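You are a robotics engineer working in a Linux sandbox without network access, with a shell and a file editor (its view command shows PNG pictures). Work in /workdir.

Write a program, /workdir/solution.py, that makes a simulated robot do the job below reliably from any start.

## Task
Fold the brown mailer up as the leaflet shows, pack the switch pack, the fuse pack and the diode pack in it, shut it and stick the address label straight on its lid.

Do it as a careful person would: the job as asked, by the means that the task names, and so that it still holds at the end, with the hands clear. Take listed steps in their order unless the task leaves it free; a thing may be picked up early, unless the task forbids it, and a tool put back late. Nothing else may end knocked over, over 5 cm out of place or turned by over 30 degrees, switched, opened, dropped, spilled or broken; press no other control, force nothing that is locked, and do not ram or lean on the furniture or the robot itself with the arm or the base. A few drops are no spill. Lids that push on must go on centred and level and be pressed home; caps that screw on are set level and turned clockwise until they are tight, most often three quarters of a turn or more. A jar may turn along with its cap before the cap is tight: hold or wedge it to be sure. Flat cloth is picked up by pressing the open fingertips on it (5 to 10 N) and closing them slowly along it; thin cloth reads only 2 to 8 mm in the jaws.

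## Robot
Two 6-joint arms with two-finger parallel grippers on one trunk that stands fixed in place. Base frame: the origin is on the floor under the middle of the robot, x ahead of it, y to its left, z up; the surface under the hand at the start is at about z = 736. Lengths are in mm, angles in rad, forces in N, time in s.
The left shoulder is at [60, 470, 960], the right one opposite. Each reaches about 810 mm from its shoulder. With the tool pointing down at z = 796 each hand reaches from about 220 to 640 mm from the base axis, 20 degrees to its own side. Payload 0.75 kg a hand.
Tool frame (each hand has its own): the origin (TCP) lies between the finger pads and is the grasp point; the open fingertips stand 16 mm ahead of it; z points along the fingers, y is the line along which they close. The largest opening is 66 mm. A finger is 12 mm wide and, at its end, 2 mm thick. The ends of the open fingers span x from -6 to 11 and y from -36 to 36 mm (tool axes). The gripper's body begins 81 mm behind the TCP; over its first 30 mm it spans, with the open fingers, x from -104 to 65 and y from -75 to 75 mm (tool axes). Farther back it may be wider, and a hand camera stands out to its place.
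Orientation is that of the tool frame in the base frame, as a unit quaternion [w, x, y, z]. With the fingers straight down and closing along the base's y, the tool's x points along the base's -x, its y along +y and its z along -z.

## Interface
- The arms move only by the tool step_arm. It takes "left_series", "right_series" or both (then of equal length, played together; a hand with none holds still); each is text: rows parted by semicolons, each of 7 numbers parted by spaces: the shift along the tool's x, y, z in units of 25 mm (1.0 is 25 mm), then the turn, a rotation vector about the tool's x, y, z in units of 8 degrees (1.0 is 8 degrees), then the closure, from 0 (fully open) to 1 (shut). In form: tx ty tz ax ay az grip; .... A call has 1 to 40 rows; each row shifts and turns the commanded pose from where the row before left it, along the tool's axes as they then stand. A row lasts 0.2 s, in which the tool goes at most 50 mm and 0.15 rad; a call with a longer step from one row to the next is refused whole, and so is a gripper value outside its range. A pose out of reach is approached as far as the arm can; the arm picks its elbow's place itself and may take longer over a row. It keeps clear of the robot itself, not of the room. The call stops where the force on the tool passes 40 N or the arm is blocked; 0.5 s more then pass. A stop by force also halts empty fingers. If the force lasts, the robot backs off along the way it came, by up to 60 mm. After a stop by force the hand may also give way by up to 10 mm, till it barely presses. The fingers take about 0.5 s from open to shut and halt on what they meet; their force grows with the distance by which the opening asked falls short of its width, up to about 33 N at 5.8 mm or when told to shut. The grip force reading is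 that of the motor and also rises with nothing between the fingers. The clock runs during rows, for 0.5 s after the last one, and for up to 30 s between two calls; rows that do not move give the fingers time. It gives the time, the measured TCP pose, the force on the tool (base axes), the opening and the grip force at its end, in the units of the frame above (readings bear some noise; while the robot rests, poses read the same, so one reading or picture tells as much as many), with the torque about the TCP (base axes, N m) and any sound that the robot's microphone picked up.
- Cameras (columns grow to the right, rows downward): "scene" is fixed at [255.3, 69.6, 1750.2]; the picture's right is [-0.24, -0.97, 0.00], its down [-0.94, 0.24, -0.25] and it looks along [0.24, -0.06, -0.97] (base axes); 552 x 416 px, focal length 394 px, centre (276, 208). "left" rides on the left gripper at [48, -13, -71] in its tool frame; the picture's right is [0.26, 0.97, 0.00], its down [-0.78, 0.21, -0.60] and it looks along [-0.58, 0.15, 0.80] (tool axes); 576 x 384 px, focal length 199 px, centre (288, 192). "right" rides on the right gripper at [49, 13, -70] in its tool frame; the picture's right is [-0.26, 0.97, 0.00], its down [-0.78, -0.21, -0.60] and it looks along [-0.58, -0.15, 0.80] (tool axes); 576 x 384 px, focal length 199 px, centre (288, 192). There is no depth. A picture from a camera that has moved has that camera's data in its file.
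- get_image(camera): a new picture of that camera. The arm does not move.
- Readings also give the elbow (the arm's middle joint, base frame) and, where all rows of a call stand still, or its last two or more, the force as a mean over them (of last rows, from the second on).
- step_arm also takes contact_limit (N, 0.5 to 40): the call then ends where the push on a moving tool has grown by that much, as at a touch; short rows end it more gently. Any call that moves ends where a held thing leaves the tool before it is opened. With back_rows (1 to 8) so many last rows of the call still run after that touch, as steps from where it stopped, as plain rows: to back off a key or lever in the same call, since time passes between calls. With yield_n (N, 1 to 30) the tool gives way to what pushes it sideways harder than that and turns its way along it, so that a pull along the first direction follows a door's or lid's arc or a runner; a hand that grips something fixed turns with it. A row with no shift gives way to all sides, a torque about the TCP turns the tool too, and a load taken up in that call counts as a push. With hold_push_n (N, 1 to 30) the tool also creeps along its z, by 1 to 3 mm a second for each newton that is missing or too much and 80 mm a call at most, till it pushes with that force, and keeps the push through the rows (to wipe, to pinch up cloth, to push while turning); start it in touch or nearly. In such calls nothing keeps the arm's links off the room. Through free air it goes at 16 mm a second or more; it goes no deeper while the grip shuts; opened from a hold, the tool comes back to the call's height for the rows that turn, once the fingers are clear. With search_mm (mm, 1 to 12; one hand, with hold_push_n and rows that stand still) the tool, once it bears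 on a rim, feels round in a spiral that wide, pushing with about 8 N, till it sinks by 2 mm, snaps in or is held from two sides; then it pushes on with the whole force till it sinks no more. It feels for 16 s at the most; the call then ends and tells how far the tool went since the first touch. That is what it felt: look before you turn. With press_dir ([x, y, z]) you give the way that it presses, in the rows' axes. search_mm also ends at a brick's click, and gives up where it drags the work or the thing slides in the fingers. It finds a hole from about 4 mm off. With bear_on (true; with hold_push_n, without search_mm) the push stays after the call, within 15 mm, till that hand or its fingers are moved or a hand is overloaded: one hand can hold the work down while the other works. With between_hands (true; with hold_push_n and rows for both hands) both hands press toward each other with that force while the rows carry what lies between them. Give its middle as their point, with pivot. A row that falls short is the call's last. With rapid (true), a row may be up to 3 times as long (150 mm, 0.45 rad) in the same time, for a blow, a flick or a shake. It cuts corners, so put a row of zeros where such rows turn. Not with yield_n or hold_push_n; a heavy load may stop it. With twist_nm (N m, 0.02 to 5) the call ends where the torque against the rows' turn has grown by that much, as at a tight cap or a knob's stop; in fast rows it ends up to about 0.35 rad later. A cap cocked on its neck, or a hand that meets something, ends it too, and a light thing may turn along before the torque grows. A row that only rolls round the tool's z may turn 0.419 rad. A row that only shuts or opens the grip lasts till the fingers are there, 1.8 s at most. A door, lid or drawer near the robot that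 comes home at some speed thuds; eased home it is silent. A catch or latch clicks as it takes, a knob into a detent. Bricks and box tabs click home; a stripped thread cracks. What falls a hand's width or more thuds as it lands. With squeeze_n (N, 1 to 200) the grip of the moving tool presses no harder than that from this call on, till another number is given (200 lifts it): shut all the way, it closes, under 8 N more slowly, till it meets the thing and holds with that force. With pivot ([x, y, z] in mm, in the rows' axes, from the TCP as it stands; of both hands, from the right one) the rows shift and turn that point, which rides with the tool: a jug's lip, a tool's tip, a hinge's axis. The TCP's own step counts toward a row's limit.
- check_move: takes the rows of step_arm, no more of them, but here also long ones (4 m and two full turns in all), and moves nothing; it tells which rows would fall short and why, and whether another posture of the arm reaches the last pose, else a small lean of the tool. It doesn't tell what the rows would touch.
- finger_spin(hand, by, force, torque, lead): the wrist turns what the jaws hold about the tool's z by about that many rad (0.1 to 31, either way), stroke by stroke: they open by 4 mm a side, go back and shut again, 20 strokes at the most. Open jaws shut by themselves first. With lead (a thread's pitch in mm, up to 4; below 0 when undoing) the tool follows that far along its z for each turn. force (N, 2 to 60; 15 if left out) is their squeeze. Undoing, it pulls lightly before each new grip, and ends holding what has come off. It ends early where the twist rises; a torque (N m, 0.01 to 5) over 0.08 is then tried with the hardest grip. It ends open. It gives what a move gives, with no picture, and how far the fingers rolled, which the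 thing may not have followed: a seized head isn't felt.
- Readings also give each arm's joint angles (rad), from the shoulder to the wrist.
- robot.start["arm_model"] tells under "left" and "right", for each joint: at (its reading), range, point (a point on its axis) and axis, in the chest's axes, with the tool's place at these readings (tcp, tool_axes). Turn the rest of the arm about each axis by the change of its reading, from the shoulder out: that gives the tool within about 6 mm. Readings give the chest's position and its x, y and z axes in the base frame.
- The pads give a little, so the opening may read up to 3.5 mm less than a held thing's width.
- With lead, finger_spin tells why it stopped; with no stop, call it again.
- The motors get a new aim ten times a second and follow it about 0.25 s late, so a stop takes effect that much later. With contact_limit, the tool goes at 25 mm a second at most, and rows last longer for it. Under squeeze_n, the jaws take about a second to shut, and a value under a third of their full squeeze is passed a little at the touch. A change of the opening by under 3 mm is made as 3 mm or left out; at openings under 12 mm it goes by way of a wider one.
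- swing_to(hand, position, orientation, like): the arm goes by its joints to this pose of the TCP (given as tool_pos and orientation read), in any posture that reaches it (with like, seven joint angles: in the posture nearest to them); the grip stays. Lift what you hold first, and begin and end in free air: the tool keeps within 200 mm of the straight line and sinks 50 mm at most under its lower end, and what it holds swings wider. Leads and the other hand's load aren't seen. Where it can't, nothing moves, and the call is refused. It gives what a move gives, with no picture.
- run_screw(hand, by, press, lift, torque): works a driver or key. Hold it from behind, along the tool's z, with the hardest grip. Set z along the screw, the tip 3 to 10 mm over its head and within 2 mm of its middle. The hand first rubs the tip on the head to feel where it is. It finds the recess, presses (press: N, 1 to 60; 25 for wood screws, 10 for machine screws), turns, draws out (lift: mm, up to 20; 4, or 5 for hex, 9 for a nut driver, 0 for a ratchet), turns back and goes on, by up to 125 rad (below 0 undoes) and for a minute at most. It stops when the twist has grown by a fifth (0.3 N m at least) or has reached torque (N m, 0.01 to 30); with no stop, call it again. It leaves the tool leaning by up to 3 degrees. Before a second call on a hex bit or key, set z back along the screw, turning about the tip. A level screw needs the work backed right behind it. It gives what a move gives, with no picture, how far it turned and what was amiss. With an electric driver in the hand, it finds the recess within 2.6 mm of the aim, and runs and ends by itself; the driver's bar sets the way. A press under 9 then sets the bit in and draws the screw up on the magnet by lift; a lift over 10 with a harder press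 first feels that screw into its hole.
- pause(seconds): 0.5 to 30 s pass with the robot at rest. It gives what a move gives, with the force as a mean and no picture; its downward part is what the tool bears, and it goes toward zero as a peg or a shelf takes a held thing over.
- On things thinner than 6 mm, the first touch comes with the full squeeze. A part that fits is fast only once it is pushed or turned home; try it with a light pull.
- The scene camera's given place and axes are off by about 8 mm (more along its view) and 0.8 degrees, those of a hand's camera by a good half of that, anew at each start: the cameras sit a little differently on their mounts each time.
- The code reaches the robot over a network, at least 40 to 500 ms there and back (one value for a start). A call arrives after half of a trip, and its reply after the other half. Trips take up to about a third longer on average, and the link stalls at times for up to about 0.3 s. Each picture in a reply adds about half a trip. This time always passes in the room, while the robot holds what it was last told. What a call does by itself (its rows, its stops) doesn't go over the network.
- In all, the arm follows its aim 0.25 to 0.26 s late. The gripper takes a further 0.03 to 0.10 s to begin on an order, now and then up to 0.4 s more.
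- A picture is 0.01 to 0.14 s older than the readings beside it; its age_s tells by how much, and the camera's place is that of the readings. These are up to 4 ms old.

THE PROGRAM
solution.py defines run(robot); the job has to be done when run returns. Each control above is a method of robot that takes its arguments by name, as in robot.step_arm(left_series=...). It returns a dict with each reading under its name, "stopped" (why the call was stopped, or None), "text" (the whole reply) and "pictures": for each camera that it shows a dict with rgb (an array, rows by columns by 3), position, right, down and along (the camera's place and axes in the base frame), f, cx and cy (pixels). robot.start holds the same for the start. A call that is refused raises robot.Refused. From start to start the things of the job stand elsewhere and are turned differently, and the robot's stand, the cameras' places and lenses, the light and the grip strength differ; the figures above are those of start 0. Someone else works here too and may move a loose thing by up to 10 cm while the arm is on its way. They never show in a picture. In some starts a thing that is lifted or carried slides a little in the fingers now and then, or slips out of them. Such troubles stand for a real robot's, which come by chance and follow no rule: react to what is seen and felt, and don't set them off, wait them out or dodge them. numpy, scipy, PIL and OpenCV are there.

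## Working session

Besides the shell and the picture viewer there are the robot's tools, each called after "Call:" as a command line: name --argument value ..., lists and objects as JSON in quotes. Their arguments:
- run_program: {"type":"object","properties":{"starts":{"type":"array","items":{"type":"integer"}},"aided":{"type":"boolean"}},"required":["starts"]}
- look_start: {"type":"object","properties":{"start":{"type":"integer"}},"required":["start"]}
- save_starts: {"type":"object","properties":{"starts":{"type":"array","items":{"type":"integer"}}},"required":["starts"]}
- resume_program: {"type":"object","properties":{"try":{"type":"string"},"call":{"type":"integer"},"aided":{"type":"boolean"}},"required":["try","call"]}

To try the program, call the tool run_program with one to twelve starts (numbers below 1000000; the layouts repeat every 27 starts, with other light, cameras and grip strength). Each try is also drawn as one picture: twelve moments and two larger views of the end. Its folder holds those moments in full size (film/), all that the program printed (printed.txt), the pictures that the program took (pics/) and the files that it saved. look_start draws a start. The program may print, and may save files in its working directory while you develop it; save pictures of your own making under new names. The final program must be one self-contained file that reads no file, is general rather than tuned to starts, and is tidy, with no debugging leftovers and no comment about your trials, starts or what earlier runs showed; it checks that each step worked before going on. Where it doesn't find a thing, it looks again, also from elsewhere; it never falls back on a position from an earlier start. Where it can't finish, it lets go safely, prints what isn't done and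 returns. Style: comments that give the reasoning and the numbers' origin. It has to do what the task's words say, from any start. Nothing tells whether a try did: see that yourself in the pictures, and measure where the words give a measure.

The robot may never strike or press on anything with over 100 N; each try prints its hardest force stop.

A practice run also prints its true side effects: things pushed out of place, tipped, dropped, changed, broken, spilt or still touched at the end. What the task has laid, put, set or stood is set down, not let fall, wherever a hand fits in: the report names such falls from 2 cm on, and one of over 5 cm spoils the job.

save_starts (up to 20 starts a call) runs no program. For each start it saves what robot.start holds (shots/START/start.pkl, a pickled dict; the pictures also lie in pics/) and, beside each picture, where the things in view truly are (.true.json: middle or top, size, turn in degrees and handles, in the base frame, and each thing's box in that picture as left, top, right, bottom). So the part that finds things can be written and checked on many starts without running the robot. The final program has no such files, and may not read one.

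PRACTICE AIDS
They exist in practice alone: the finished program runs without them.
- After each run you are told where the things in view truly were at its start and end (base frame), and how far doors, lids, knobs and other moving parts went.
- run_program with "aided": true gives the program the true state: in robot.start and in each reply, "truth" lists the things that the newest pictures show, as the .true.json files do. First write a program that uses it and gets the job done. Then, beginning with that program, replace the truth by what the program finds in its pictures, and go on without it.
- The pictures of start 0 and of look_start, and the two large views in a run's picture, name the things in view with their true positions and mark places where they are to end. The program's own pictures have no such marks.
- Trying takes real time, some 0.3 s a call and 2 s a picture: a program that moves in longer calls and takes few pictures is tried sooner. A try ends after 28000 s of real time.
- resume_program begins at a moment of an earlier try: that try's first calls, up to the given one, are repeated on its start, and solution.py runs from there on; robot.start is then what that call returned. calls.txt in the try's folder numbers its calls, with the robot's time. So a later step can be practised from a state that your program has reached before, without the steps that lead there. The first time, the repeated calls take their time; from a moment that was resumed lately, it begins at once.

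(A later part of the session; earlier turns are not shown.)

```bash
cd /workdir && ./w.sh '10[67]' 'L wing'; echo; ./w.sh '107' 'R wing'
```

```text
106:32 (319,-4)/-89 L@[-112,169,0] az160 r90 f40 R@[28,-94,2] az-90 r270 664 L wing @668 > Lw92
106:33 (356,61)/-90 L@[-112,169,0] az170 r90 f40 R@[-20,-94,2] az-78 r90 630 L wing @635 > Lw91
106:37 (359,-77)/-89 L@[-112,169,0] az160 r270 f40 R@[28,-94,2] az-90 r270 521 L wing @527 > Lw92
106:38 (343,-117)/-89 L@[-112,169,0] az160 r270 f40 R@[28,-94,2] az-90 r270 571 L wing @575 > Lw90
106:42 (338,122)/-89 L@[-112,169,0] az160 r90 f40 R@[-20,-94,2] az-65 r90 657 L wing @662 > Lw81
106:42 (338,121)/-89 L@[-112,169,0] az160 r90 f40 R@[-20,-94,2] az-65 r90 694 L wing @698 > Lw91
106:46 (359,38)/-90 L@[-112,169,0] az170 r90 f40 R@[28,-94,2] az-90 r270 874 L wing @878 > Lw90
106:47 (420,79)/-59 L@[-112,169,0] az170 r90 f40 R@[-20,-94,2] az-65 r270 754 L wing t @768 > Lw90
106:48 (358,-61)/-90 L@[-112,169,0] az160 r90 f40 R@[28,-94,2] az-102 r90 585 L wing @589 > Lw88
107:28 (321,-77)/-88 L@[-112,169,0] az160 r270 f40 R@[28,-94,2] az-90 r270 674 L wing @678 > Lw91
107:29 (361,3)/-89 L@[-112,169,0] az160 r90 f40 R@[28,-94,2] az-90 r270 513 L wing @517 > Lw89
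107:30 (362,99)/-88 L@[-112,169,0] az160 r90 f40 R@[-20,-94,2] az-65 r270 532 L wing @536 > Lw91
107:36 (320,-18)/-89 L@[-112,169,0] az160 r90 f40 R@[28,-94,2] az-90 r270 631 L wing @635 > Lw90
107:39 (355,-159)/-79 L@[-112,169,0] az160 r270 f40 R@[28,-94,2] az-102 r90 620 L wing @624 > Lw10
107:39 (355,-161)/-80 L@[-112,169,0] az160 r270 f40 R@[28,-94,2] az-90 r270 654 L wing @658 >
107:39 (353,-163)/-80 L@[-112,169,0] az170 r270 f40 R@[55,-94,2] az-102 r270 689 L wing @693 > Lw92
107:40 (376,-19)/-90 L@[-112,169,0] az160 r90 f40 R@[28,-94,2] az-90 r270 592 L wing @596 > Lw74
107:40 (376,-19)/-90 L@[-112,169,0] az160 r90 f40 R@[28,-94,2] az-90 r270 625 L wing @629 > Lw86
107:43 (361,43)/-89 L@[-112,169,0] az160 r90 f40 R@[28,-94,2] az-90 r270 565 L wing @569 > Lw92
107:44 (342,-61)/-89 L@[-112,169,0] az160 r90 f40 R@[28,-94,2] az-90 r270 631 L wing @635 > Lw90
107:45 (358,-33)/-89 L@[-112,169,0] az160 r90 f40 R@[28,-94,2] az-90 r270 548 L wing @552 > Lw82
107:45 (359,-35)/-89 L@[-112,169,0] az160 r90 f40 R@[28,-94,2] az-90 r270 580 L wing @584 > Lw75
107:45 (360,-36)/-89 L@[-112,169,0] az160 r90 f40 R@[-20,-94,2] az-65 r270 614 L wing @618 > Lw88
107:49 (340,-118)/-88 L@[-112,169,0] az160 r270 f40 R@[28,-94,2] az-90 r270 585 L wing @589 > Lw11
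107:49 (340,-119)/-89 L@[-112,169,0] az160 r270 f40 R@[28,-94,2] az-90 r270 618 L wing @622 >
107:49 (341,-121)/-90 L@[-112,169,0] az160 r270 f40 R@[28,-94,2] az-90 r270 647 L wing @651 >
107:49 (343,-122)/-91 L@[-112,169,0] az160 r270 f40 R@[28,-94,2] az-102 r90 676 L wing @680 >
107:49 (344,-123)/-93 L@[-112,169,0] az160 r270 f40 R@[28,-94,2] az-90 r270 709 L wing @713 >
107:49 (343,-124)/-94 L@[-112,169,0] az150 r90 f40 R@[-20,-94,2] az-78 r90 746 L wing @750 >
107:50 (403,-40)/-89 L@[-112,169,0] az150 r270 f40 R@[-20,-94,2] az-78 r90 772 L wing @777 > Lw89

107:28 (320,-78)/-90 R@[112,169,0] az10 r270 f40 L@[-55,-94,2] az-102 r90 627 R wing t t @651 > Rw90
107:29 (359,2)/-90 R@[112,169,0] az20 r270 f40 L@[-28,-94,2] az-90 r90 481 R wing t @495 > Rw90
107:30 (359,97)/-90 R@[112,169,0] az20 r90 f40 L@[-55,-94,2] az-90 r270 495 R wing t @513 > Rw89
107:36 (320,-19)/-90 R@[112,169,0] az20 r270 f40 L@[-28,-94,2] az-90 r270 595 R wing t @612 > Rw90
107:39 (357,-160)/-80 R@[112,169,0] az30 r270 f40 L@[-28,-94,2] az-128 r90 582 R wing t @599 > Rw92
107:40 (378,-19)/-90 R@[112,169,0] az20 r270 f40 L@[-28,-94,2] az-90 r90 559 R wing t @573 > Rw90
107:43 (359,42)/-89 R@[112,169,0] az20 r270 f40 L@[-28,-94,2] az-90 r90 533 R wing t @548 > Rw90
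107:44 (341,-62)/-89 R@[112,169,0] az10 r270 f40 L@[-55,-94,2] az-90 r90 585 R wing t @611 > Rw90
107:45 (359,-34)/-90 R@[112,169,0] az10 r270 f40 L@[-28,-94,2] az-90 r90 514 R wing t @529 > Rw89
107:49 (338,-120)/-90 R@[112,169,0] az10 r270 f40 L@[-55,-94,2] az-102 r90 549 R wing t @564 > Rw89
107:50 (402,-42)/-90 R@[112,169,0] az20 r270 f40 L@[-55,-94,2] az-90 r270 740 R wing t @754 > Rw92
```

```bash
cd /workdir && cp -r src /tmp/src_107 && echo "ROWS=0; PICS=0; COUNT=1" > dev/opts.py && python3 - <<'E'
exec(open('dev/ed.py').read())
sub('70',"spots_on(name, 40, [SIDES[side] * -6])","spots_on(name, 40, [SIDES[side] * -13])")
E
./go.sh x_one 107_start49/state_589 107_start39/state_624 107_start40/state_596 107_start45/state_552 106_start42/state_662 107_start30/state_513; ls runs/107_start49 | head -5; grep -n -e '^589' -e '^590' runs/107_start49/calls.txt | head -3
```

```text
590 1238s engage L@[-112,176,0] az170 el0 r270 f40 R@[28,-94,2] az-90 el0 r270 f0
602 1271s FOLD 589 L wing @590 > 
calls.txt
film
film.png
log.pkl
log.txt
589:589 1237.2 s get_image
590:590 1239.2 s step_arm
```

Call:
resume_program --try "107_start49" --call 589 --aided true

```text
start 49: the program crashed; ended at 1274 s after 21 calls; force stops 0; side effects: none; picture: runs/108_start49/film.png
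truly, at the start (base frame, mm): brown mailer middle [359.0, -180.0, 733.0], turned -52.0 degrees; switch pack middle [293.0, 75.0, 739.0], turned -25.0 degrees; brown mailer inside top [362.0, -177.0, 734.0], turned -52.0 degrees; fuse pack middle [444.0, 155.0, 739.0], turned 133.0 degrees; diode pack middle [285.0, 176.0, 739.0], turned 164.0 degrees; address label middle [537.0, 183.0, 807.0], turned -72.0 degrees; brown mailer left outer wall middle [288.0, -89.0, 733.0], turned to -0.0 degrees (shut 90.0, open 0.0); brown mailer left back ear middle [360.0, -49.0, 733.0], turned to 0.0 degrees (shut 90.0, open 0.0); brown mailer left wall top middle [267.0, -61.0, 733.0], turned to -0.0 degrees (shut 90.0, open 0.0); brown mailer back wall middle [424.0, -129.0, 733.0], turned to -0.0 degrees (shut 90.0, open 0.0); brown mailer left front ear middle [231.0, -149.0, 733.0], turned to -0.0 degrees (shut 90.0, open 0.0); brown mailer left inner wall middle [246.0, -34.0, 733.0], turned to -0.0 degrees (shut 90.0, open 0.0); brown mailer front wall middle [293.0, -230.0, 733.0], turned to 0.0 degrees (shut 90.0, open 0.0); brown mailer left lid wing middle [430.0, -4.0, 733.0], turned to 0.0 degrees (shut 90.0, open 0.0); brown mailer lid middle [489.0, -79.0, 733.0], turned to -0.0 degrees (shut 90.0, open 0.0); brown mailer right back ear middle [486.0, -211.0, 733.0], turned to 0.0 degrees (shut 90.0, open 0.0)
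truly, at the end (base frame, mm): brown mailer middle [345.0, -119.0, 733.0], turned -89.0 degrees; switch pack middle [350.0, -75.0, 742.0], turned 178.0 degrees; brown mailer inside top [349.0, -119.0, 734.0], turned -89.0 degrees; fuse pack middle [354.0, -113.0, 742.0], turned 179.0 degrees; diode pack middle [351.0, -158.0, 742.0], turned 0.0 degrees; address label middle [537.0, 183.0, 807.0], turned -72.0 degrees; brown mailer tuck flap middle [397.0, -118.0, 924.0], turned to 0.0 degrees (shut 90.0, open 0.0); brown mailer left lid wing middle [372.0, -47.0, 846.0], turned to 91.1 degrees (shut 90.0, open 0.0); brown mailer lid middle [397.0, -118.0, 846.0], turned to -0.8 degrees (shut 90.0, open 0.0); brown mailer right lid wing middle [375.0, -190.0, 846.0], turned to 89.2 degrees (shut 90.0, open 0.0); brown mailer left wall top middle [344.0, -38.0, 796.0], turned to 82.4 degrees (shut 90.0, open 0.0); brown mailer front wall middle [293.0, -120.0, 764.0], turned to 89.5 degrees (shut 90.0, open 0.0); brown mailer right wall top middle [347.0, -199.0, 796.0], turned to 91.2 degrees (shut 90.0, open 0.0); brown mailer left inner wall middle [344.0, -42.0, 766.0], turned to 96.9 degrees (shut 90.0, open 0.0); brown mailer left outer wall middle [343.0, -35.0, 765.0], turned to 89.6 degrees (shut 90.0, open 0.0); brown mailer right inner wall middle [347.0, -195.0, 765.0], turned to 88.1 degrees (shut 90.0, open 0.0)
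truly, parts that move: brown mailer left outer wall turns from 90 (shut) to 0 (open) degrees: -0 at the start, -0 to 90.4 on the way, 89.6 at the end; brown mailer left back ear turns from 90 (shut) to 0 (open) degrees: 0 at the start, -6.3 to 142.6 on the way, 89.5 at the end; brown mailer left wall top turns from 90 (shut) to 0 (open) degrees: -0 at the start, -0 to 82.4 on the way, 82.4 at the end; brown mailer back wall turns from 90 (shut) to 0 (open) degrees: -0 at the start, -0 to 138.9 on the way, 90.3 at the end; brown mailer left front ear turns from 90 (shut) to 0 (open) degrees: -0 at the start, -2 to 133.9 on the way, 89.4 at the end; brown mailer left inner wall turns from 90 (shut) to 0 (open) degrees: -0 at the start, -0 to 99 on the way, 96.9 at the end; brown mailer front wall turns from 90 (shut) to 0 (open) degrees: 0 at the start, -0.1 to 135.9 on the way, 89.5 at the end; brown mailer left lid wing turns from 90 (shut) to 0 (open) degrees: 0 at the start, -2.6 to 160.9 on the way, 91.1 at the end
test
```

Call:
resume_program --try "107_start39" --call 624 --aided true

```text
start 39: the program crashed; ended at 1379 s after 21 calls; force stops 0; side effects: none; picture: runs/109_start39/film.png
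truly, at the start (base frame, mm): brown mailer middle [346.0, -32.0, 742.0], turned 172.0 degrees; switch pack middle [222.0, 262.0, 748.0], turned 151.0 degrees; brown mailer inside top [345.0, -36.0, 743.0], turned 172.0 degrees; fuse pack middle [212.0, 145.0, 748.0], turned -101.0 degrees; diode pack middle [286.0, 142.0, 748.0], turned -94.0 degrees; address label middle [419.0, 180.0, 815.0], turned -92.0 degrees; label feeder middle [478.0, 178.0, 778.0], turned -92.0 degrees; brown mailer right outer wall middle [232.0, -15.0, 742.0], turned to -0.0 degrees (shut 90.0, open 0.0); brown mailer right back ear middle [232.0, -97.0, 742.0], turned to 0.0 degrees (shut 90.0, open 0.0); brown mailer back wall middle [333.0, -114.0, 742.0], turned to -0.0 degrees (shut 90.0, open 0.0); brown mailer right wall top middle [197.0, -10.0, 742.0], turned to -0.0 degrees (shut 90.0, open 0.0); brown mailer right front ear middle [256.0, 64.0, 742.0], turned to -0.0 degrees (shut 90.0, open 0.0); brown mailer front wall middle [358.0, 50.0, 742.0], turned to 0.0 degrees (shut 90.0, open 0.0); brown mailer right inner wall middle [164.0, -5.0, 742.0], turned to -0.0 degrees (shut 90.0, open 0.0); brown mailer right lid wing middle [227.0, -180.0, 742.0], turned to 0.0 degrees (shut 90.0, open 0.0); brown mailer lid middle [321.0, -194.0, 742.0], turned to -0.0 degrees (shut 90.0, open 0.0)
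truly, at the end (base frame, mm): brown mailer middle [361.0, -161.0, 742.0], turned -80.0 degrees; switch pack middle [352.0, -119.0, 751.0], turned 7.0 degrees; brown mailer inside top [365.0, -160.0, 743.0], turned -80.0 degrees; fuse pack middle [365.0, -160.0, 751.0], turned 8.0 degrees; diode pack middle [374.0, -202.0, 751.0], turned -171.0 degrees; address label middle [419.0, 180.0, 815.0], turned -92.0 degrees; brown mailer tuck flap middle [414.0, -151.0, 932.0], turned to 0.0 degrees (shut 90.0, open 0.0); brown mailer left lid wing middle [376.0, -78.0, 855.0], turned to 73.9 degrees (shut 90.0, open 0.0); brown mailer lid middle [412.0, -151.0, 855.0], turned to -1.1 degrees (shut 90.0, open 0.0); brown mailer left wall top middle [346.0, -82.0, 805.0], turned to 81.9 degrees (shut 90.0, open 0.0); brown mailer right lid wing middle [403.0, -226.0, 855.0], turned to 91.7 degrees (shut 90.0, open 0.0); brown mailer left inner wall middle [347.0, -86.0, 775.0], turned to 97.4 degrees (shut 90.0, open 0.0); brown mailer left outer wall middle [346.0, -79.0, 773.0], turned to 89.6 degrees (shut 90.0, open 0.0); brown mailer front wall middle [310.0, -170.0, 773.0], turned to 89.1 degrees (shut 90.0, open 0.0); brown mailer right wall top middle [375.0, -240.0, 805.0], turned to 89.1 degrees (shut 90.0, open 0.0); brown mailer back wall middle [411.0, -151.0, 773.0], turned to 90.0 degrees (shut 90.0, open 0.0)
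truly, parts that move: brown mailer right outer wall turns from 90 (shut) to 0 (open) degrees: -0 at the start, -2.1 to 90.3 on the way, 89.6 at the end; brown mailer right back ear turns from 90 (shut) to 0 (open) degrees: 0 at the start, -8 to 139.7 on the way, 89.4 at the end; brown mailer back wall turns from 90 (shut) to 0 (open) degrees: -0 at the start, -0 to 140.1 on the way, 90 at the end; brown mailer right wall top turns from 90 (shut) to 0 (open) degrees: -0 at the start, -0 to 137.3 on the way, 89.1 at the end; brown mailer right front ear turns from 90 (shut) to 0 (open) degrees: -0 at the start, -3.2 to 129.8 on the way, 89.4 at the end; brown mailer front wall turns from 90 (shut) to 0 (open) degrees: 0 at the start, 0 to 137.1 on the way, 89.1 at the end; brown mailer right inner wall turns from 90 (shut) to 0 (open) degrees: -0 at the start, -0 to 98.8 on the way, 90.3 at the end; brown mailer right lid wing turns from 90 (shut) to 0 (open) degrees: 0 at the start, 0 to 161.6 on the way, 91.7 at the end
test
```

Call:
resume_program --try "107_start40" --call 596 --aided true

```text
start 40: the program crashed; ended at 1396 s after 22 calls; force stops 0; side effects: none; picture: runs/110_start40/film.png
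truly, at the start (base frame, mm): brown mailer middle [469.0, -147.0, 748.0], turned -131.0 degrees; switch pack middle [323.0, 19.0, 755.0], turned -135.0 degrees; brown mailer inside top [472.0, -150.0, 750.0], turned -131.0 degrees; fuse pack middle [511.0, 137.0, 755.0], turned 32.0 degrees; diode pack middle [403.0, 20.0, 755.0], turned 109.0 degrees; address label middle [618.0, 156.0, 822.0], turned -104.0 degrees; brown mailer right front ear middle [340.0, -170.0, 748.0], turned to -0.0 degrees (shut 90.0, open 0.0); brown mailer front wall middle [407.0, -92.0, 748.0], turned to 0.0 degrees (shut 90.0, open 0.0); brown mailer right outer wall middle [393.0, -233.0, 748.0], turned to -0.0 degrees (shut 90.0, open 0.0); brown mailer right wall top middle [370.0, -260.0, 748.0], turned to -0.0 degrees (shut 90.0, open 0.0); brown mailer right inner wall middle [348.0, -285.0, 748.0], turned to -0.0 degrees (shut 90.0, open 0.0); brown mailer left front ear middle [476.0, -16.0, 748.0], turned to -0.0 degrees (shut 90.0, open 0.0); brown mailer right back ear middle [463.0, -278.0, 748.0], turned to 0.0 degrees (shut 90.0, open 0.0); brown mailer back wall middle [532.0, -202.0, 748.0], turned to -0.0 degrees (shut 90.0, open 0.0); brown mailer left outer wall middle [545.0, -61.0, 748.0], turned to -0.0 degrees (shut 90.0, open 0.0); brown mailer left wall top middle [568.0, -34.0, 748.0], turned to -0.0 degrees (shut 90.0, open 0.0)
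truly, at the end (base frame, mm): brown mailer middle [375.0, -22.0, 748.0], turned -91.0 degrees; switch pack middle [381.0, 16.0, 758.0], turned -6.0 degrees; brown mailer inside top [379.0, -22.0, 750.0], turned -91.0 degrees; fuse pack middle [377.0, -21.0, 758.0], turned -3.0 degrees; diode pack middle [379.0, -62.0, 758.0], turned 178.0 degrees; address label middle [618.0, 156.0, 822.0], turned -104.0 degrees; brown mailer tuck flap middle [429.0, -22.0, 939.0], turned to 0.0 degrees (shut 90.0, open 0.0); brown mailer left lid wing middle [406.0, 56.0, 862.0], turned to 73.4 degrees (shut 90.0, open 0.0); brown mailer lid middle [427.0, -22.0, 861.0], turned to -0.9 degrees (shut 90.0, open 0.0); brown mailer right lid wing middle [404.0, -94.0, 862.0], turned to 90.4 degrees (shut 90.0, open 0.0); brown mailer left wall top middle [376.0, 58.0, 812.0], turned to 82.8 degrees (shut 90.0, open 0.0); brown mailer left outer wall middle [376.0, 62.0, 780.0], turned to 89.6 degrees (shut 90.0, open 0.0); brown mailer left inner wall middle [376.0, 55.0, 782.0], turned to 96.5 degrees (shut 90.0, open 0.0); brown mailer right wall top middle [374.0, -102.0, 812.0], turned to 88.0 degrees (shut 90.0, open 0.0); brown mailer front wall middle [323.0, -21.0, 780.0], turned to 89.2 degrees (shut 90.0, open 0.0); brown mailer left front ear middle [347.0, 59.0, 779.0], turned to 89.4 degrees (shut 90.0, open 0.0)
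truly, parts that move: brown mailer right front ear turns from 90 (shut) to 0 (open) degrees: -0 at the start, -2.8 to 124.4 on the way, 89.4 at the end; brown mailer front wall turns from 90 (shut) to 0 (open) degrees: 0 at the start, 0 to 136.7 on the way, 89.2 at the end; brown mailer right outer wall turns from 90 (shut) to 0 (open) degrees: -0 at the start, -0.1 to 90.4 on the way, 89.6 at the end; brown mailer right wall top turns from 90 (shut) to 0 (open) degrees: -0 at the start, -0 to 137.1 on the way, 88 at the end; brown mailer right inner wall turns from 90 (shut) to 0 (open) degrees: -0 at the start, -0 to 96.6 on the way, 91.3 at the end; brown mailer left front ear turns from 90 (shut) to 0 (open) degrees: -0 at the start, -2.6 to 128.4 on the way, 89.4 at the end; brown mailer right back ear turns from 90 (shut) to 0 (open) degrees: 0 at the start, -7.3 to 139 on the way, 89.4 at the end; brown mailer back wall turns from 90 (shut) to 0 (open) degrees: -0 at the start, -0 to 139.8 on the way, 90.1 at the end
test
```

```bash
cd /workdir && echo "ROWS=3; PICS=1; COUNT=1" > dev/opts.py && ./go.sh x_one 107_start49/state_589 107_start39/state_624 107_start40/state_596 107_start45/state_552 106_start42/state_662 107_start30/state_513 | tail -2; grep -h -e engage -e FOLD runs/10[89]*/log.txt runs/110*/log.txt
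```

```text
590 1238s engage L@[-112,176,0] az170 el0 r270 f40 R@[28,-94,2] az-90 el0 r270 f0
602 1271s FOLD 589 L wing @590 > 
593 1239s engage L@[-112,176,0] az170 el0 r270 f40 R@[28,-94,2] az-90 el0 r270 f0
610 1274s FOLD 589 L wing @593 > Lw91
628 1342s engage L@[-112,176,0] az170 el0 r270 f40 R@[28,-94,2] az-102 el0 r90 f0
645 1378s FOLD 624 L wing @628 > Lw74
600 1357s engage L@[-112,176,0] az160 el0 r90 f40 R@[28,-94,2] az-90 el0 r270 f0
618 1394s FOLD 596 L wing @600 > Lw73
```

Call:
resume_program --try "107_start40" --call 596 --aided true

```text
start 40: the program crashed; ended at 1438 s after 81 calls; force stops 0; side effects: none; picture: runs/111_start40/film.png
truly, at the start (base frame, mm): brown mailer middle [469.0, -147.0, 748.0], turned -131.0 degrees; switch pack middle [323.0, 19.0, 755.0], turned -135.0 degrees; brown mailer inside top [472.0, -150.0, 750.0], turned -131.0 degrees; fuse pack middle [511.0, 137.0, 755.0], turned 32.0 degrees; diode pack middle [403.0, 20.0, 755.0], turned 109.0 degrees; address label middle [618.0, 156.0, 822.0], turned -104.0 degrees; brown mailer right front ear middle [340.0, -170.0, 748.0], turned to -0.0 degrees (shut 90.0, open 0.0); brown mailer front wall middle [407.0, -92.0, 748.0], turned to 0.0 degrees (shut 90.0, open 0.0); brown mailer right outer wall middle [393.0, -233.0, 748.0], turned to -0.0 degrees (shut 90.0, open 0.0); brown mailer right wall top middle [370.0, -260.0, 748.0], turned to -0.0 degrees (shut 90.0, open 0.0); brown mailer right inner wall middle [348.0, -285.0, 748.0], turned to -0.0 degrees (shut 90.0, open 0.0); brown mailer left front ear middle [476.0, -16.0, 748.0], turned to -0.0 degrees (shut 90.0, open 0.0); brown mailer right back ear middle [463.0,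 -278.0, 748.0], turned to 0.0 degrees (shut 90.0, open 0.0); brown mailer back wall middle [532.0, -202.0, 748.0], turned to -0.0 degrees (shut 90.0, open 0.0); brown mailer left outer wall middle [545.0, -61.0, 748.0], turned to -0.0 degrees (shut 90.0, open 0.0); brown mailer left wall top middle [568.0, -34.0, 748.0], turned to -0.0 degrees (shut 90.0, open 0.0)
truly, at the end (base frame, mm): brown mailer middle [374.0, -22.0, 748.0], turned -91.0 degrees; switch pack middle [380.0, 16.0, 758.0], turned -6.0 degrees; brown mailer inside top [378.0, -22.0, 750.0], turned -91.0 degrees; fuse pack middle [376.0, -21.0, 758.0], turned -3.0 degrees; diode pack middle [377.0, -62.0, 758.0], turned 179.0 degrees; address label middle [618.0, 156.0, 822.0], turned -104.0 degrees; brown mailer tuck flap middle [429.0, -22.0, 939.0], turned to 0.0 degrees (shut 90.0, open 0.0); brown mailer left lid wing middle [405.0, 48.0, 862.0], turned to 95.2 degrees (shut 90.0, open 0.0); brown mailer lid middle [427.0, -22.0, 861.0], turned to -1.4 degrees (shut 90.0, open 0.0); brown mailer right lid wing middle [403.0, -94.0, 862.0], turned to 90.4 degrees (shut 90.0, open 0.0); brown mailer left wall top middle [375.0, 58.0, 812.0], turned to 82.8 degrees (shut 90.0, open 0.0); brown mailer left outer wall middle [375.0, 62.0, 780.0], turned to 89.6 degrees (shut 90.0, open 0.0); brown mailer left inner wall middle [375.0, 55.0, 782.0], turned to 96.5 degrees (shut 90.0, open 0.0); brown mailer right wall top middle [373.0, -102.0, 812.0], turned to 88.0 degrees (shut 90.0, open 0.0); brown mailer left front ear middle [346.0, 59.0, 779.0], turned to 89.4 degrees (shut 90.0, open 0.0); brown mailer front wall middle [322.0, -21.0, 780.0], turned to 89.2 degrees (shut 90.0, open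 0.0)
truly, parts that move: brown mailer right front ear turns from 90 (shut) to 0 (open) degrees: -0 at the start, -0 to 89.5 on the way, 89.4 at the end; brown mailer front wall turns from 90 (shut) to 0 (open) degrees: 0 at the start, 0 to 91.2 on the way, 89.2 at the end; brown mailer right outer wall turns from 90 (shut) to 0 (open) degrees: -0 at the start, -0 to 89.6 on the way, 89.6 at the end; brown mailer right wall top turns from 90 (shut) to 0 (open) degrees: -0 at the start, -0 to 88 on the way, 88 at the end; brown mailer right inner wall turns from 90 (shut) to 0 (open) degrees: -0 at the start, -0 to 91.3 on the way, 91.3 at the end; brown mailer left front ear turns from 90 (shut) to 0 (open) degrees: -0 at the start, -0 to 89.5 on the way, 89.4 at the end; brown mailer right back ear turns from 90 (shut) to 0 (open) degrees: 0 at the start, 0 to 89.4 on the way, 89.4 at the end; brown mailer back wall turns from 90 (shut) to 0 (open) degrees: -0 at the start, -0 to 91.2 on the way, 90.1 at the end
test
```

```bash
cd /workdir/dev && python3 tr4.py 111_start40 600 700 | cut -c1-150; ls ../runs/111_start40/pics | grep -v json | tr '\n' ' ' | cut -c1-1500
```

```text
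601 M2,-2,2/-1/0 l -139,82,152 e1,1,7 f9,25,-6 w0 r 29,-51,93 e1,1,4 f9,-6,-3 w32
602 M2,-2,2/-1/0 l -139,82,152 e1,1,7 f8,24,-6 w0 r 29,-52,88 e1,-1,-1 f3,-1,3 w32
603 M2,-2,2/-1/0 l -139,82,152 e1,1,7 f9,24,-6 w0 r 28,-53,56 e0,-1,12 f-3,2,5 w32
604 M2,-2,2/-1/0 l -139,82,152 e1,1,7 f9,24,-6 w0 r 28,-53,44 e0,-1,0 f-2,2,4 w32
605 M2,-2,3/-1/0 l -139,82,152 e1,1,7 f9,24,-8 w0 r 29,-53,43 e1,-1,-1 f-14,10,7 w2
606 M2,-2,3/-1/0 l -139,82,152 e1,1,7 f9,24,-6 w0 r 29,-53,43 e1,-1,-1 f-14,10,7 w2
607 M2,-2,3/-1/0 l -139,82,152 e1,1,7 f9,24,-6 w0 r 29,-53,43 e1,-1,-1 f-13,10,7 w2
608 M2,-2,3/-1/0 l -139,82,152 e1,1,7 f8,25,-6 w0 r 29,-53,43 e1,-1,0 f-12,7,11 w2
611 M2,-1,3/0/0 l -137,78,146 e3,-2,0 f-9,-23,2 w0 r 29,-51,44 e1,-1,0 f-11,7,10 w2
612 M2,-1,3/0/0 l -118,61,126 e0,-1,2 f7,22,-5 w0 r 29,-51,44 e1,-1,0 f-11,7,10 w2
613 M2,-1,3/0/0 l -118,61,126 e0,-1,2 f8,22,-6 w0 r 29,-51,44 e1,-1,0 f-11,6,9 w2
614 M2,-1,3/0/0 l -112,56,126 e0,-1,5 f7,20,-7 w0 r 29,-51,44 e1,-1,0 f-11,6,11 w2
615 M2,-1,3/0/1 l -112,45,125 e-7,15,-22 f7,20,-5 w7 r 29,-51,44 e1,-1,0 f-11,6,10 w2 Lw7
618 M2,-2,4/0/2 l -110,33,122 e-5,2,-25 f6,19,-5 w14 r 29,-52,44 e1,-1,0 f-9,5,11 w2 lid4 Lw16
621 M1,-2,5/1/2 l -101,27,113 e5,-4,-34 f-10,-14,4 w31 r 29,-52,44 e1,-1,0 f-9,5,11 w2 Lw36
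624 M1,-2,5/1/3 l -87,23,112 e18,-8,-35 f-11,-13,4 w44 r 29,-52,44 e1,-1,0 f-10,5,11 w2 Lw52
627 M2,-2,5/1/3 l -71,22,112 e34,-9,-35 f-11,-15,4 w54 r 29,-52,44 e1,-1,0 f-9,5,11 w2 lid6 Lw73
630 M2,-2,5/1/2 l -59,23,118 e46,-8,-30 f7,17,-7 w47 r 29,-52,44 e1,-1,0 f-9,6,10 w2 lid4 Lw98
633 M2,-2,4/1/2 l -51,29,120 e55,-2,-27 f6,15,-8 w36 r 29,-52,44 e1,-1,0 f-11,6,12 w2 lid1 Lw123
636 M2,-2,3/0/1 l -43,38,121 e62,8,-26 f6,14,-8 w24 r 29,-52,44 e1,-1,0 f-10,7,11 w2 lid-0 Lw147
639 M2,-2,2/0/0 l -38,45,120 e67,14,-28 f-9,-12,5 w15 r 29,-51,44 e1,-1,0 f-10,7,11 w2 Lw163
642 M2,-2,2/0/0 l -38,45,120 e67,14,-28 f-8,-12,5 w15 r 29,-51,44 e1,-1,0 f-10,6,9 w2
645 M2,-2,2/0/0 l -38,45,120 e67,14,-28 f-8,-12,5 w15 r 29,-51,44 e1,-1,0 f-11,6,10 w2
648 M2,-2,2/0/0 l -38,45,120 e67,14,-28 f-8,-11,4 w15 r 29,-52,44 e1,-1,0 f-10,5,10 w2
651 M2,-2,2/0/0 l -38,45,120 e67,14,-28 f-9,-11,5 w15 r 29,-52,44 e1,-1,0 f-10,5,9 w2
654 M2,-2,2/0/0 l -38,42,123 e68,11,-24 f8,12,-9 w29 r 29,-52,44 e1,-1,0 f-12,6,10 w2 Lw149
657 M2,-2,2/0/0 l -45,31,127 e61,1,-20 f7,12,-8 w66 r 29,-52,44 e1,-1,0 f-10,6,10 w2 Lw99
660 M2,-2,2/0/0 l -69,31,136 e36,0,-11 f8,11,-8 w66 r 29,-52,44 e1,-1,0 f-10,7,10 w2 Lw95
663 M2,-2,2/0/0 l -97,32,145 e8,1,-2 f7,11,-7 w66 r 29,-52,44 e1,-1,0 f-10,6,10 w2
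666 M2,-2,2/0/0 l -106,32,149 e0,1,2 f7,11,-7 w66 r 29,-52,44 e1,-1,0 f-9,6,10 w2
669 M2,-2,2/0/0 l -106,32,149 e0,1,2 f7,11,-8 w66 r 29,-51,46 e-1,1,-43 f-3,1,-7 w32
670 M2,-2,2/0/0 l -106,32,149 e0,1,2 f7,11,-8 w66 r 28,-51,51 e-2,1,-38 f1,0,-7 w32
671 M2,-2,2/0/0 l -106,32,149 e0,1,2 f7,12,-8 w66 r 30,-52,90 e0,0,2 f1,1,-6 w32
672 M2,-2,2/0/0 l -106,32,149 e0,1,2 f7,11,-8 w66 r 30,-52,91 e1,0,2 f0,1,-7 w32
673 M2,-2,2/0/0 l -106,32,149 e0,1,2 f6,12,-8 w66 r -6,-47,216 e0,-1,3 f-1,1,-7 w66
674 M2,-2,2/0/0 l -189,1,178 e-1,0,1 f1,-3,-9 w66 r -6,-47,216 e0,-1,3 f0,1,-7 w66
656_right.png 658_scene.png 659_left.png 660_right.png 669_scene.png 670_left.png 676_left.png 677_right.png 679_left.png 680_right.png 682_left.png 683_right.png 685_left.png 686_right.png 688_left.png 689_right.png 691_left.png 692_right.png 694_left.png 695_right.png 697_left.png 698_right.png 700_left.png 701_right.png 703_left.png 704_right.png 706_left.png 707_right.png 709_left.png 710_right.png 712_left.png 713_right.png 715_left.png 716_right.png 718_left.png 719_right.png 721_left.png 722_right.png 724_left.png 725_right.png 727_left.png 728_right.png 735_scene.png 736_right.png 737_left.png 
```

```bash
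cd /workdir/dev && for r in "110_start40 608 616" "109_start39 636 643" "108_start49 601 608" "107_start40 604 611" "107_start45 560 567" "107_start45 592 600" "107_start30 544 551"; do echo $r; python3 tr4.py $r | cut -c1-130; done; grep -n -A0 '^61[0-6]' ../runs/110_start40/calls.txt | cut -c1-150
```

```text
110_start40 608 616
608 M2,-2,3/1/0 l -120,61,126 e-2,-1,2 f8,23,-7 w0 r 30,-52,45 e2,1,0 f-12,9,7 w2
609 M2,-2,3/1/0 l -119,62,123 e0,0,-1 f-5,-10,4 w0 r 30,-52,45 e2,1,0 f-12,9,9 w2
610 M3,-2,3/1/0 l -112,58,124 e1,1,2 f7,22,-6 w0 r 30,-52,45 e2,1,0 f-11,8,9 w2
611 M3,-3,2/-0/0 l -38,45,118 e67,14,-29 f-10,-12,5 w16 r 31,-52,45 e2,0,0 f-9,7,7 w2 Lw160
612 M3,-3,2/-0/0 l -104,33,148 e1,2,1 f7,12,-9 w66 r 31,-53,45 e2,0,0 f-10,6,7 w2 Lw73
613 M3,-3,2/-0/0 l -104,33,148 e1,2,1 f7,12,-8 w66 r 30,-53,91 e0,0,1 f0,0,-7 w32
614 M3,-3,2/-0/0 l -104,33,148 e1,2,1 f6,12,-7 w66 r -7,-48,213 e0,-2,0 f0,1,-7 w66
615 M3,-3,2/-0/0 l -188,3,177 e0,2,0 f1,-4,-7 w66 r -7,-48,213 e-1,-2,0 f-1,0,-6 w66
109_start39 636 643
636 M-3,8,3/1/2 l -117,60,123 e1,0,0 f-14,-11,6 w0 r 25,-51,45 e0,-1,0 f-9,9,6 w2
637 M-3,8,3/1/2 l -111,56,121 e1,0,-1 f-13,-11,6 w0 r 25,-51,45 e0,-1,0 f-8,9,6 w2
638 M-3,7,2/1/1 l -37,45,120 e71,16,-16 f-12,-4,4 w16 r 26,-52,45 e1,-2,0 f-6,8,5 w2 Lw163
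639 M-2,6,2/1/1 l -107,31,138 e1,3,1 f11,5,-8 w66 r 26,-52,45 e1,-2,0 f-5,7,6 w2 Lw74
640 M-2,6,2/1/0 l -107,32,138 e0,3,1 f11,5,-8 w66 r 21,-53,92 e0,-1,2 f2,-1,-9 w32
641 M-2,6,2/1/0 l -107,32,138 e0,3,1 f10,5,-8 w66 r -60,-42,197 e2,-1,2 f-1,1,-5 w66
642 M-2,6,2/1/0 l -170,44,218 e-1,0,-1 f2,1,-5 w66 r -60,-42,197 e2,-1,2 f-1,1,-5 w66
108_start49 601 608
601 M0,6,3/-2/1 l -118,58,124 e1,-1,1 f-3,-1,4 w0 r 29,-51,44 e1,1,0 f-6,8,13 w2
602 M0,6,3/-2/1 l -113,55,123 e0,1,1 f0,4,3 w0 r 29,-51,44 e1,1,0 f-6,7,14 w2 Lw2
603 M1,6,4/-2/2 l -35,45,123 e72,16,-14 f-9,-4,3 w16 r 29,-52,44 e1,1,0 f-7,6,10 w2 Lw161
604 M1,5,3/-2/1 l -106,31,138 e2,2,1 f9,7,-9 w66 r 29,-52,44 e1,1,0 f-6,6,12 w2 Lw91
605 M1,5,2/-2/0 l -106,31,138 e1,2,1 f9,7,-10 w66 r 29,-54,87 e0,-2,-2 f0,0,-7 w32
606 M1,5,2/-2/0 l -106,31,138 e1,2,1 f8,8,-9 w66 r -19,-54,177 e0,-1,-5 f-11,9,-1 w66
607 M1,5,2/-2/0 l -167,74,216 e-1,1,1 f2,1,-7 w66 r -19,-54,177 e0,-1,-5 f-12,8,-2 w66
107_start40 604 611
604 M1,-2,3/1/1 l -139,82,143 e0,1,5 f1,5,5 w0 r 30,-53,43 e2,0,0 f-9,6,11 w2
607 M2,-2,3/1/1 l -140,79,138 e0,-1,-1 f-7,-22,4 w0 r 31,-52,44 e2,0,0 f-9,5,11 w2
608 M2,-2,3/1/1 l -117,59,116 e1,-2,-1 f6,16,-4 w0 r 31,-52,44 e2,0,0 f-9,6,11 w2
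609 M2,-2,3/1/1 l -118,61,116 e0,-1,-1 f-4,-11,0 w0 r 31,-52,44 e2,0,0 f-8,6,10 w2
610 M2,-2,3/1/1 l -112,59,119 e1,2,5 f9,24,-7 w0 r 31,-52,44 e2,0,0 f-8,6,9 w2
611 M3,-2,2/1/0 l -38,45,114 e68,14,-27 f-8,-8,6 w15 r 31,-52,44 e2,0,0 f-8,5,9 w2 Lw162
107_start45 560 567
560 M2,5,3/-1/1 l -141,77,142 e0,0,4 f-1,-2,4 w0 r 28,-52,45 e0,0,0 f-11,7,6 w2
563 M4,4,3/0/1 l -142,79,138 e-1,-1,-1 f-7,-20,3 w0 r 31,-53,47 e0,0,0 f-11,7,6 w2
564 M4,4,3/0/1 l -119,61,117 e0,-1,0 f2,5,3 w0 r 31,-53,47 e0,0,0 f-11,6,6 w2
565 M4,4,3/0/1 l -113,57,118 e0,1,3 f6,14,-7 w0 r 31,-53,47 e0,0,0 f-11,6,6 w2
566 M5,4,2/-1/0 l -38,46,112 e67,15,-28 f-6,-6,5 w16 r 32,-53,47 e1,0,0 f-5,3,5 w2 Lw161
567 M5,4,2/-1/0 l -105,31,141 e1,0,1 f8,10,-7 w66 r 32,-53,47 e1,0,0 f-6,3,3 w2 Lw82
107_start45 592 600
592 M2,5,2/-1/0 l -93,60,140 e0,1,1 f-9,-19,4 w52 r 25,-49,48 e-3,2,4 f-7,5,-6 w32
593 M2,8,3/-0/1 l -93,60,140 e0,1,1 f-10,-18,4 w52 r 25,-50,48 e-3,2,4 f-11,7,9 w2
594 M3,8,3/-0/2 l -93,60,140 e0,1,1 f-7,-19,5 w52 r 26,-51,48 e-2,1,0 f-11,8,4 w2
597 M3,5,3/-0/2 l -91,61,139 e1,1,-1 f-6,-10,3 w52 r 26,-53,50 e-2,1,0 f-11,7,4 w2
598 M3,5,3/-0/2 l -70,42,116 e1,1,-1 f2,6,3 w52 r 27,-53,50 e-2,1,0 f-11,7,3 w2
599 M3,5,3/-0/2 l -64,37,114 e1,1,-1 f2,6,3 w52 r 27,-53,50 e-2,1,0 f-11,8,3 w2
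600 M4,5,3/-1/1 l -86,32,135 e19,0,-6 f8,9,-7 w66 r 28,-53,50 e-1,0,0 f-8,6,4 w2 Lw75
107_start30 544 551
544 M2,-2,3/0/1 l -141,81,142 e-1,2,3 f0,5,3 w0 r -19,-52,42 e1,0,0 f-9,6,11 w2
545 M2,-2,3/0/1 l -118,62,118 e0,1,1 f0,1,3 w0 r -19,-52,42 e1,0,0 f-9,7,12 w2
546 M2,-2,3/0/1 l -111,57,114 e1,1,0 f2,16,-7 w0 r -19,-52,42 e1,0,0 f-10,7,10 w2
547 M2,-2,3/-1/0 l -37,45,112 e69,16,-28 f-6,-7,3 w17 r -19,-52,42 e1,-1,0 f-8,5,10 w2 Lw160
548 M2,-2,3/-1/0 l -103,31,139 e2,1,-1 f4,10,-8 w66 r -19,-52,42 e1,-1,0 f-9,5,11 w2 Lw91
549 M3,-3,2/-1/0 l -103,31,139 e2,1,-1 f5,10,-7 w66 r -12,-52,91 e-2,0,6 f-18,10,-5 w32
550 M3,-3,2/-1/0 l -103,31,139 e2,1,-1 f3,10,-8 w66 r 53,-26,281 e2,0,10 f-1,0,-7 w66
551 M3,-3,2/-1/0 l -149,28,175 e2,0,0 f2,10,-5 w66 r 52,-26,281 e2,0,10 f-2,0,-6 w66
610:610 1374.0 s step_arm
611:611 1383.0 s step_arm
612:612 1386.5 s step_arm
613:613 1389.6 s step_arm
614:614 1391.9 s step_arm
615:615 1394.3 s step_arm
616:616 1394.7 s get_image
```

```bash
cd /workdir && echo "ROWS=0; PICS=0; COUNT=1" > dev/opts.py && python3 - <<'E'
exec(open('dev/ed.py').read())
sub('55',"""        # The finger that pushed gives way to the flap; the other stays.
        off = arc[-1]._replace(tool=arc[-1].tool @ shift(np.outer(ways.finger, Y) * (OPEN - arc[-1].gap) / 3 - 8 * Z), gap=OPEN)""",
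"""        # The finger that pushed has to clear the flap's edge, or it drags the flap open again; so the other stays.
        off = arc[-1]._replace(tool=arc[-1].tool @ shift(np.outer(ways.finger, Y) * (OPEN - arc[-1].gap) / 2 - 8 * Z), gap=OPEN)""")
sub('70',"[SIDES[side] * -13]","[SIDES[side] * -12]")
E
./go.sh x_one 107_start49/state_589 107_start39/state_624 107_start40/state_596 107_start45/state_584 106_start42/state_662 107_start30/state_513 | tail -2
```

```text
590 1238s engage L@[-112,175,0] az170 el0 r270 f40 R@[28,-94,2] az-90 el0 r270 f0
602 1272s FOLD 589 L wing @590 > 
```

Call:
resume_program --try "107_start40" --call 596 --aided true

```text
start 40: the program crashed; ended at 1404 s after 28 calls; force stops 0; side effects: none; picture: runs/112_start40/film.png
truly, at the start (base frame, mm): brown mailer middle [469.0, -147.0, 748.0], turned -131.0 degrees; switch pack middle [323.0, 19.0, 755.0], turned -135.0 degrees; brown mailer inside top [472.0, -150.0, 750.0], turned -131.0 degrees; fuse pack middle [511.0, 137.0, 755.0], turned 32.0 degrees; diode pack middle [403.0, 20.0, 755.0], turned 109.0 degrees; address label middle [618.0, 156.0, 822.0], turned -104.0 degrees; brown mailer right front ear middle [340.0, -170.0, 748.0], turned to -0.0 degrees (shut 90.0, open 0.0); brown mailer front wall middle [407.0, -92.0, 748.0], turned to 0.0 degrees (shut 90.0, open 0.0); brown mailer right outer wall middle [393.0, -233.0, 748.0], turned to -0.0 degrees (shut 90.0, open 0.0); brown mailer right wall top middle [370.0, -260.0, 748.0], turned to -0.0 degrees (shut 90.0, open 0.0); brown mailer right inner wall middle [348.0, -285.0, 748.0], turned to -0.0 degrees (shut 90.0, open 0.0); brown mailer left front ear middle [476.0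, -16.0, 748.0], turned to -0.0 degrees (shut 90.0, open 0.0); brown mailer right back ear middle [463.0, -278.0, 748.0], turned to 0.0 degrees (shut 90.0, open 0.0); brown mailer back wall middle [532.0, -202.0, 748.0], turned to -0.0 degrees (shut 90.0, open 0.0); brown mailer left outer wall middle [545.0, -61.0, 748.0], turned to -0.0 degrees (shut 90.0, open 0.0); brown mailer left wall top middle [568.0, -34.0, 748.0], turned to -0.0 degrees (shut 90.0, open 0.0)
truly, at the end (base frame, mm): brown mailer middle [375.0, -22.0, 748.0], turned -91.0 degrees; switch pack middle [380.0, 16.0, 758.0], turned -6.0 degrees; brown mailer inside top [379.0, -22.0, 750.0], turned -91.0 degrees; fuse pack middle [376.0, -21.0, 758.0], turned -3.0 degrees; diode pack middle [377.0, -62.0, 758.0], turned 178.0 degrees; address label middle [618.0, 156.0, 822.0], turned -104.0 degrees; brown mailer tuck flap middle [428.0, -22.0, 939.0], turned to 0.0 degrees (shut 90.0, open 0.0); brown mailer left lid wing middle [405.0, 50.0, 862.0], turned to 89.8 degrees (shut 90.0, open 0.0); brown mailer lid middle [427.0, -22.0, 861.0], turned to -1.2 degrees (shut 90.0, open 0.0); brown mailer right lid wing middle [403.0, -94.0, 862.0], turned to 90.4 degrees (shut 90.0, open 0.0); brown mailer left wall top middle [376.0, 58.0, 812.0], turned to 82.8 degrees (shut 90.0, open 0.0); brown mailer left outer wall middle [376.0, 62.0, 780.0], turned to 89.6 degrees (shut 90.0, open 0.0); brown mailer left inner wall middle [376.0, 55.0, 782.0], turned to 96.5 degrees (shut 90.0, open 0.0); brown mailer left front ear middle [346.0, 59.0, 779.0], turned to 89.4 degrees (shut 90.0, open 0.0); brown mailer right wall top middle [374.0, -102.0, 812.0], turned to 88.0 degrees (shut 90.0,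 open 0.0); brown mailer front wall middle [323.0, -21.0, 780.0], turned to 89.1 degrees (shut 90.0, open 0.0)
truly, parts that move: brown mailer right front ear turns from 90 (shut) to 0 (open) degrees: -0 at the start, -0 to 89.4 on the way, 89.4 at the end; brown mailer front wall turns from 90 (shut) to 0 (open) degrees: 0 at the start, 0 to 89.4 on the way, 89.1 at the end; brown mailer right outer wall turns from 90 (shut) to 0 (open) degrees: -0 at the start, -0 to 89.6 on the way, 89.6 at the end; brown mailer right wall top turns from 90 (shut) to 0 (open) degrees: -0 at the start, -0 to 88 on the way, 88 at the end; brown mailer right inner wall turns from 90 (shut) to 0 (open) degrees: -0 at the start, -0 to 91.3 on the way, 91.3 at the end; brown mailer left front ear turns from 90 (shut) to 0 (open) degrees: -0 at the start, -0 to 89.4 on the way, 89.4 at the end; brown mailer right back ear turns from 90 (shut) to 0 (open) degrees: 0 at the start, 0 to 0 on the way, 0 at the end; brown mailer back wall turns from 90 (shut) to 0 (open) degrees: -0 at the start, -0 to 90.2 on the way, 90.2 at the end
test
```

Call:
resume_program --try "107_start39" --call 624 --aided true

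```text
start 39: the program crashed; ended at 1379 s after 21 calls; force stops 0; side effects: none; picture: runs/113_start39/film.png
truly, at the start (base frame, mm): brown mailer middle [346.0, -32.0, 742.0], turned 172.0 degrees; switch pack middle [222.0, 262.0, 748.0], turned 151.0 degrees; brown mailer inside top [345.0, -36.0, 743.0], turned 172.0 degrees; fuse pack middle [212.0, 145.0, 748.0], turned -101.0 degrees; diode pack middle [286.0, 142.0, 748.0], turned -94.0 degrees; address label middle [419.0, 180.0, 815.0], turned -92.0 degrees; label feeder middle [478.0, 178.0, 778.0], turned -92.0 degrees; brown mailer right outer wall middle [232.0, -15.0, 742.0], turned to -0.0 degrees (shut 90.0, open 0.0); brown mailer right back ear middle [232.0, -97.0, 742.0], turned to 0.0 degrees (shut 90.0, open 0.0); brown mailer back wall middle [333.0, -114.0, 742.0], turned to -0.0 degrees (shut 90.0, open 0.0); brown mailer right wall top middle [197.0, -10.0, 742.0], turned to -0.0 degrees (shut 90.0, open 0.0); brown mailer right front ear middle [256.0, 64.0, 742.0], turned to -0.0 degrees (shut 90.0, open 0.0); brown mailer front wall middle [358.0, 50.0, 742.0], turned to 0.0 degrees (shut 90.0, open 0.0); brown mailer right inner wall middle [164.0, -5.0, 742.0], turned to -0.0 degrees (shut 90.0, open 0.0); brown mailer right lid wing middle [227.0, -180.0, 742.0], turned to 0.0 degrees (shut 90.0, open 0.0); brown mailer lid middle [321.0, -194.0, 742.0], turned to -0.0 degrees (shut 90.0, open 0.0)
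truly, at the end (base frame, mm): brown mailer middle [360.0, -161.0, 742.0], turned -80.0 degrees; switch pack middle [351.0, -119.0, 751.0], turned 7.0 degrees; brown mailer inside top [364.0, -160.0, 743.0], turned -80.0 degrees; fuse pack middle [365.0, -160.0, 751.0], turned 8.0 degrees; diode pack middle [373.0, -202.0, 751.0], turned -171.0 degrees; brown mailer tuck flap middle [413.0, -151.0, 932.0], turned to 0.0 degrees (shut 90.0, open 0.0); brown mailer left lid wing middle [376.0, -86.0, 855.0], turned to 93.0 degrees (shut 90.0, open 0.0); brown mailer lid middle [412.0, -152.0, 855.0], turned to -1.2 degrees (shut 90.0, open 0.0); brown mailer left wall top middle [346.0, -82.0, 805.0], turned to 81.9 degrees (shut 90.0, open 0.0); brown mailer right lid wing middle [402.0, -226.0, 855.0], turned to 91.7 degrees (shut 90.0, open 0.0); brown mailer left inner wall middle [346.0, -86.0, 775.0], turned to 97.4 degrees (shut 90.0, open 0.0); brown mailer left outer wall middle [345.0, -79.0, 773.0], turned to 89.6 degrees (shut 90.0, open 0.0); brown mailer front wall middle [309.0, -170.0, 773.0], turned to 89.1 degrees (shut 90.0, open 0.0); brown mailer right wall top middle [374.0, -240.0, 805.0], turned to 89.1 degrees (shut 90.0, open 0.0); brown mailer back wall middle [411.0, -152.0, 773.0], turned to 90.0 degrees (shut 90.0, open 0.0); brown mailer right inner wall middle [374.0, -236.0, 774.0], turned to 90.3 degrees (shut 90.0, open 0.0)
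truly, parts that move: brown mailer right outer wall turns from 90 (shut) to 0 (open) degrees: -0 at the start, -0 to 89.6 on the way, 89.6 at the end; brown mailer right back ear turns from 90 (shut) to 0 (open) degrees: 0 at the start, 0 to 0 on the way, 0 at the end; brown mailer back wall turns from 90 (shut) to 0 (open) degrees: -0 at the start, -0 to 90.3 on the way, 90 at the end; brown mailer right wall top turns from 90 (shut) to 0 (open) degrees: -0 at the start, -0 to 89.1 on the way, 89.1 at the end; brown mailer right front ear turns from 90 (shut) to 0 (open) degrees: -0 at the start, -0 to 89.4 on the way, 89.4 at the end; brown mailer front wall turns from 90 (shut) to 0 (open) degrees: 0 at the start, 0 to 89.7 on the way, 89.1 at the end; brown mailer right inner wall turns from 90 (shut) to 0 (open) degrees: -0 at the start, -0 to 90.3 on the way, 90.3 at the end; brown mailer right lid wing turns from 90 (shut) to 0 (open) degrees: 0 at the start, 0 to 91.7 on the way, 91.7 at the end
test
```

Call:
resume_program --try "107_start45" --call 584 --aided true

```text
start 45: the program crashed; ended at 1316 s after 27 calls; force stops 0; side effects: none; picture: runs/114_start45/film.png
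truly, at the start (base frame, mm): brown mailer middle [349.0, -214.0, 736.0], turned -88.0 degrees; switch pack middle [371.0, 64.0, 743.0], turned -17.0 degrees; brown mailer inside top [353.0, -214.0, 738.0], turned -88.0 degrees; fuse pack middle [402.0, 150.0, 743.0], turned 17.0 degrees; diode pack middle [485.0, -15.0, 743.0], turned -68.0 degrees; address label middle [591.0, 110.0, 810.0], turned -122.0 degrees; brown mailer back wall middle [432.0, -211.0, 736.0], turned to -0.0 degrees (shut 90.0, open 0.0); brown mailer front wall middle [266.0, -216.0, 736.0], turned to 0.0 degrees (shut 90.0, open 0.0); brown mailer right outer wall middle [352.0, -329.0, 736.0], turned to -0.0 degrees (shut 90.0, open 0.0); brown mailer left outer wall middle [346.0, -99.0, 736.0], turned to -0.0 degrees (shut 90.0, open 0.0); brown mailer right back ear middle [434.0, -314.0, 736.0], turned to 0.0 degrees (shut 90.0, open 0.0); brown mailer left back ear middle [428.0, -109.0, 736.0], turned to 0.0 degrees (shut 90.0, open 0.0); brown mailer right front ear middle [270.0, -319.0, 736.0], turned to -0.0 degrees (shut 90.0, open 0.0); brown mailer left front ear middle [265.0, -114.0, 736.0], turned to -0.0 degrees (shut 90.0, open 0.0); brown mailer right wall top middle [353.0, -364.0, 736.0], turned to -0.0 degrees (shut 90.0, open 0.0); brown mailer left wall top middle [345.0, -64.0, 736.0], turned to -0.0 degrees (shut 90.0, open 0.0)
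truly, at the end (base frame, mm): brown mailer middle [366.0, -38.0, 736.0], turned -90.0 degrees; switch pack middle [369.0, 3.0, 746.0], turned 178.0 degrees; fuse pack middle [368.0, -34.0, 746.0], turned -180.0 degrees; diode pack middle [370.0, -76.0, 746.0], turned 1.0 degrees; address label middle [591.0, 110.0, 810.0], turned -122.0 degrees; brown mailer left lid wing middle [396.0, 34.0, 849.0], turned to 91.1 degrees (shut 90.0, open 0.0); brown mailer tuck flap middle [420.0, -38.0, 927.0], turned to 0.0 degrees (shut 90.0, open 0.0); brown mailer left wall top middle [367.0, 43.0, 800.0], turned to 83.7 degrees (shut 90.0, open 0.0); brown mailer left outer wall middle [367.0, 46.0, 768.0], turned to 89.6 degrees (shut 90.0, open 0.0); brown mailer lid middle [419.0, -38.0, 849.0], turned to -1.1 degrees (shut 90.0, open 0.0); brown mailer left inner wall middle [367.0, 39.0, 769.0], turned to 95.6 degrees (shut 90.0, open 0.0); brown mailer left front ear middle [337.0, 43.0, 767.0], turned to 89.4 degrees (shut 90.0, open 0.0); brown mailer right lid wing middle [395.0, -110.0, 849.0], turned to 89.2 degrees (shut 90.0, open 0.0); brown mailer back wall middle [418.0, -38.0, 768.0], turned to 90.0 degrees (shut 90.0, open 0.0); brown mailer front wall middle [314.0, -37.0, 767.0], turned to 89.1 degrees (shut 90.0, open 0.0); brown mailer right wall top middle [366.0, -118.0, 799.0], turned to 85.2 degrees (shut 90.0, open 0.0)
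truly, parts that move: brown mailer back wall turns from 90 (shut) to 0 (open) degrees: -0 at the start, -0 to 139.7 on the way, 90 at the end; brown mailer front wall turns from 90 (shut) to 0 (open) degrees: 0 at the start, -0.4 to 135.9 on the way, 89.1 at the end; brown mailer right outer wall turns from 90 (shut) to 0 (open) degrees: -0 at the start, -0 to 90.4 on the way, 89.6 at the end; brown mailer left outer wall turns from 90 (shut) to 0 (open) degrees: -0 at the start, -0 to 90.4 on the way, 89.6 at the end; brown mailer right back ear turns from 90 (shut) to 0 (open) degrees: 0 at the start, -7.1 to 142.4 on the way, 89.4 at the end; brown mailer left back ear turns from 90 (shut) to 0 (open) degrees: 0 at the start, -0.9 to 143.8 on the way, 89.4 at the end; brown mailer right front ear turns from 90 (shut) to 0 (open) degrees: -0 at the start, -1.9 to 149.7 on the way, 89.4 at the end; brown mailer left front ear turns from 90 (shut) to 0 (open) degrees: -0 at the start, -1.9 to 132 on the way, 89.4 at the end
test
```

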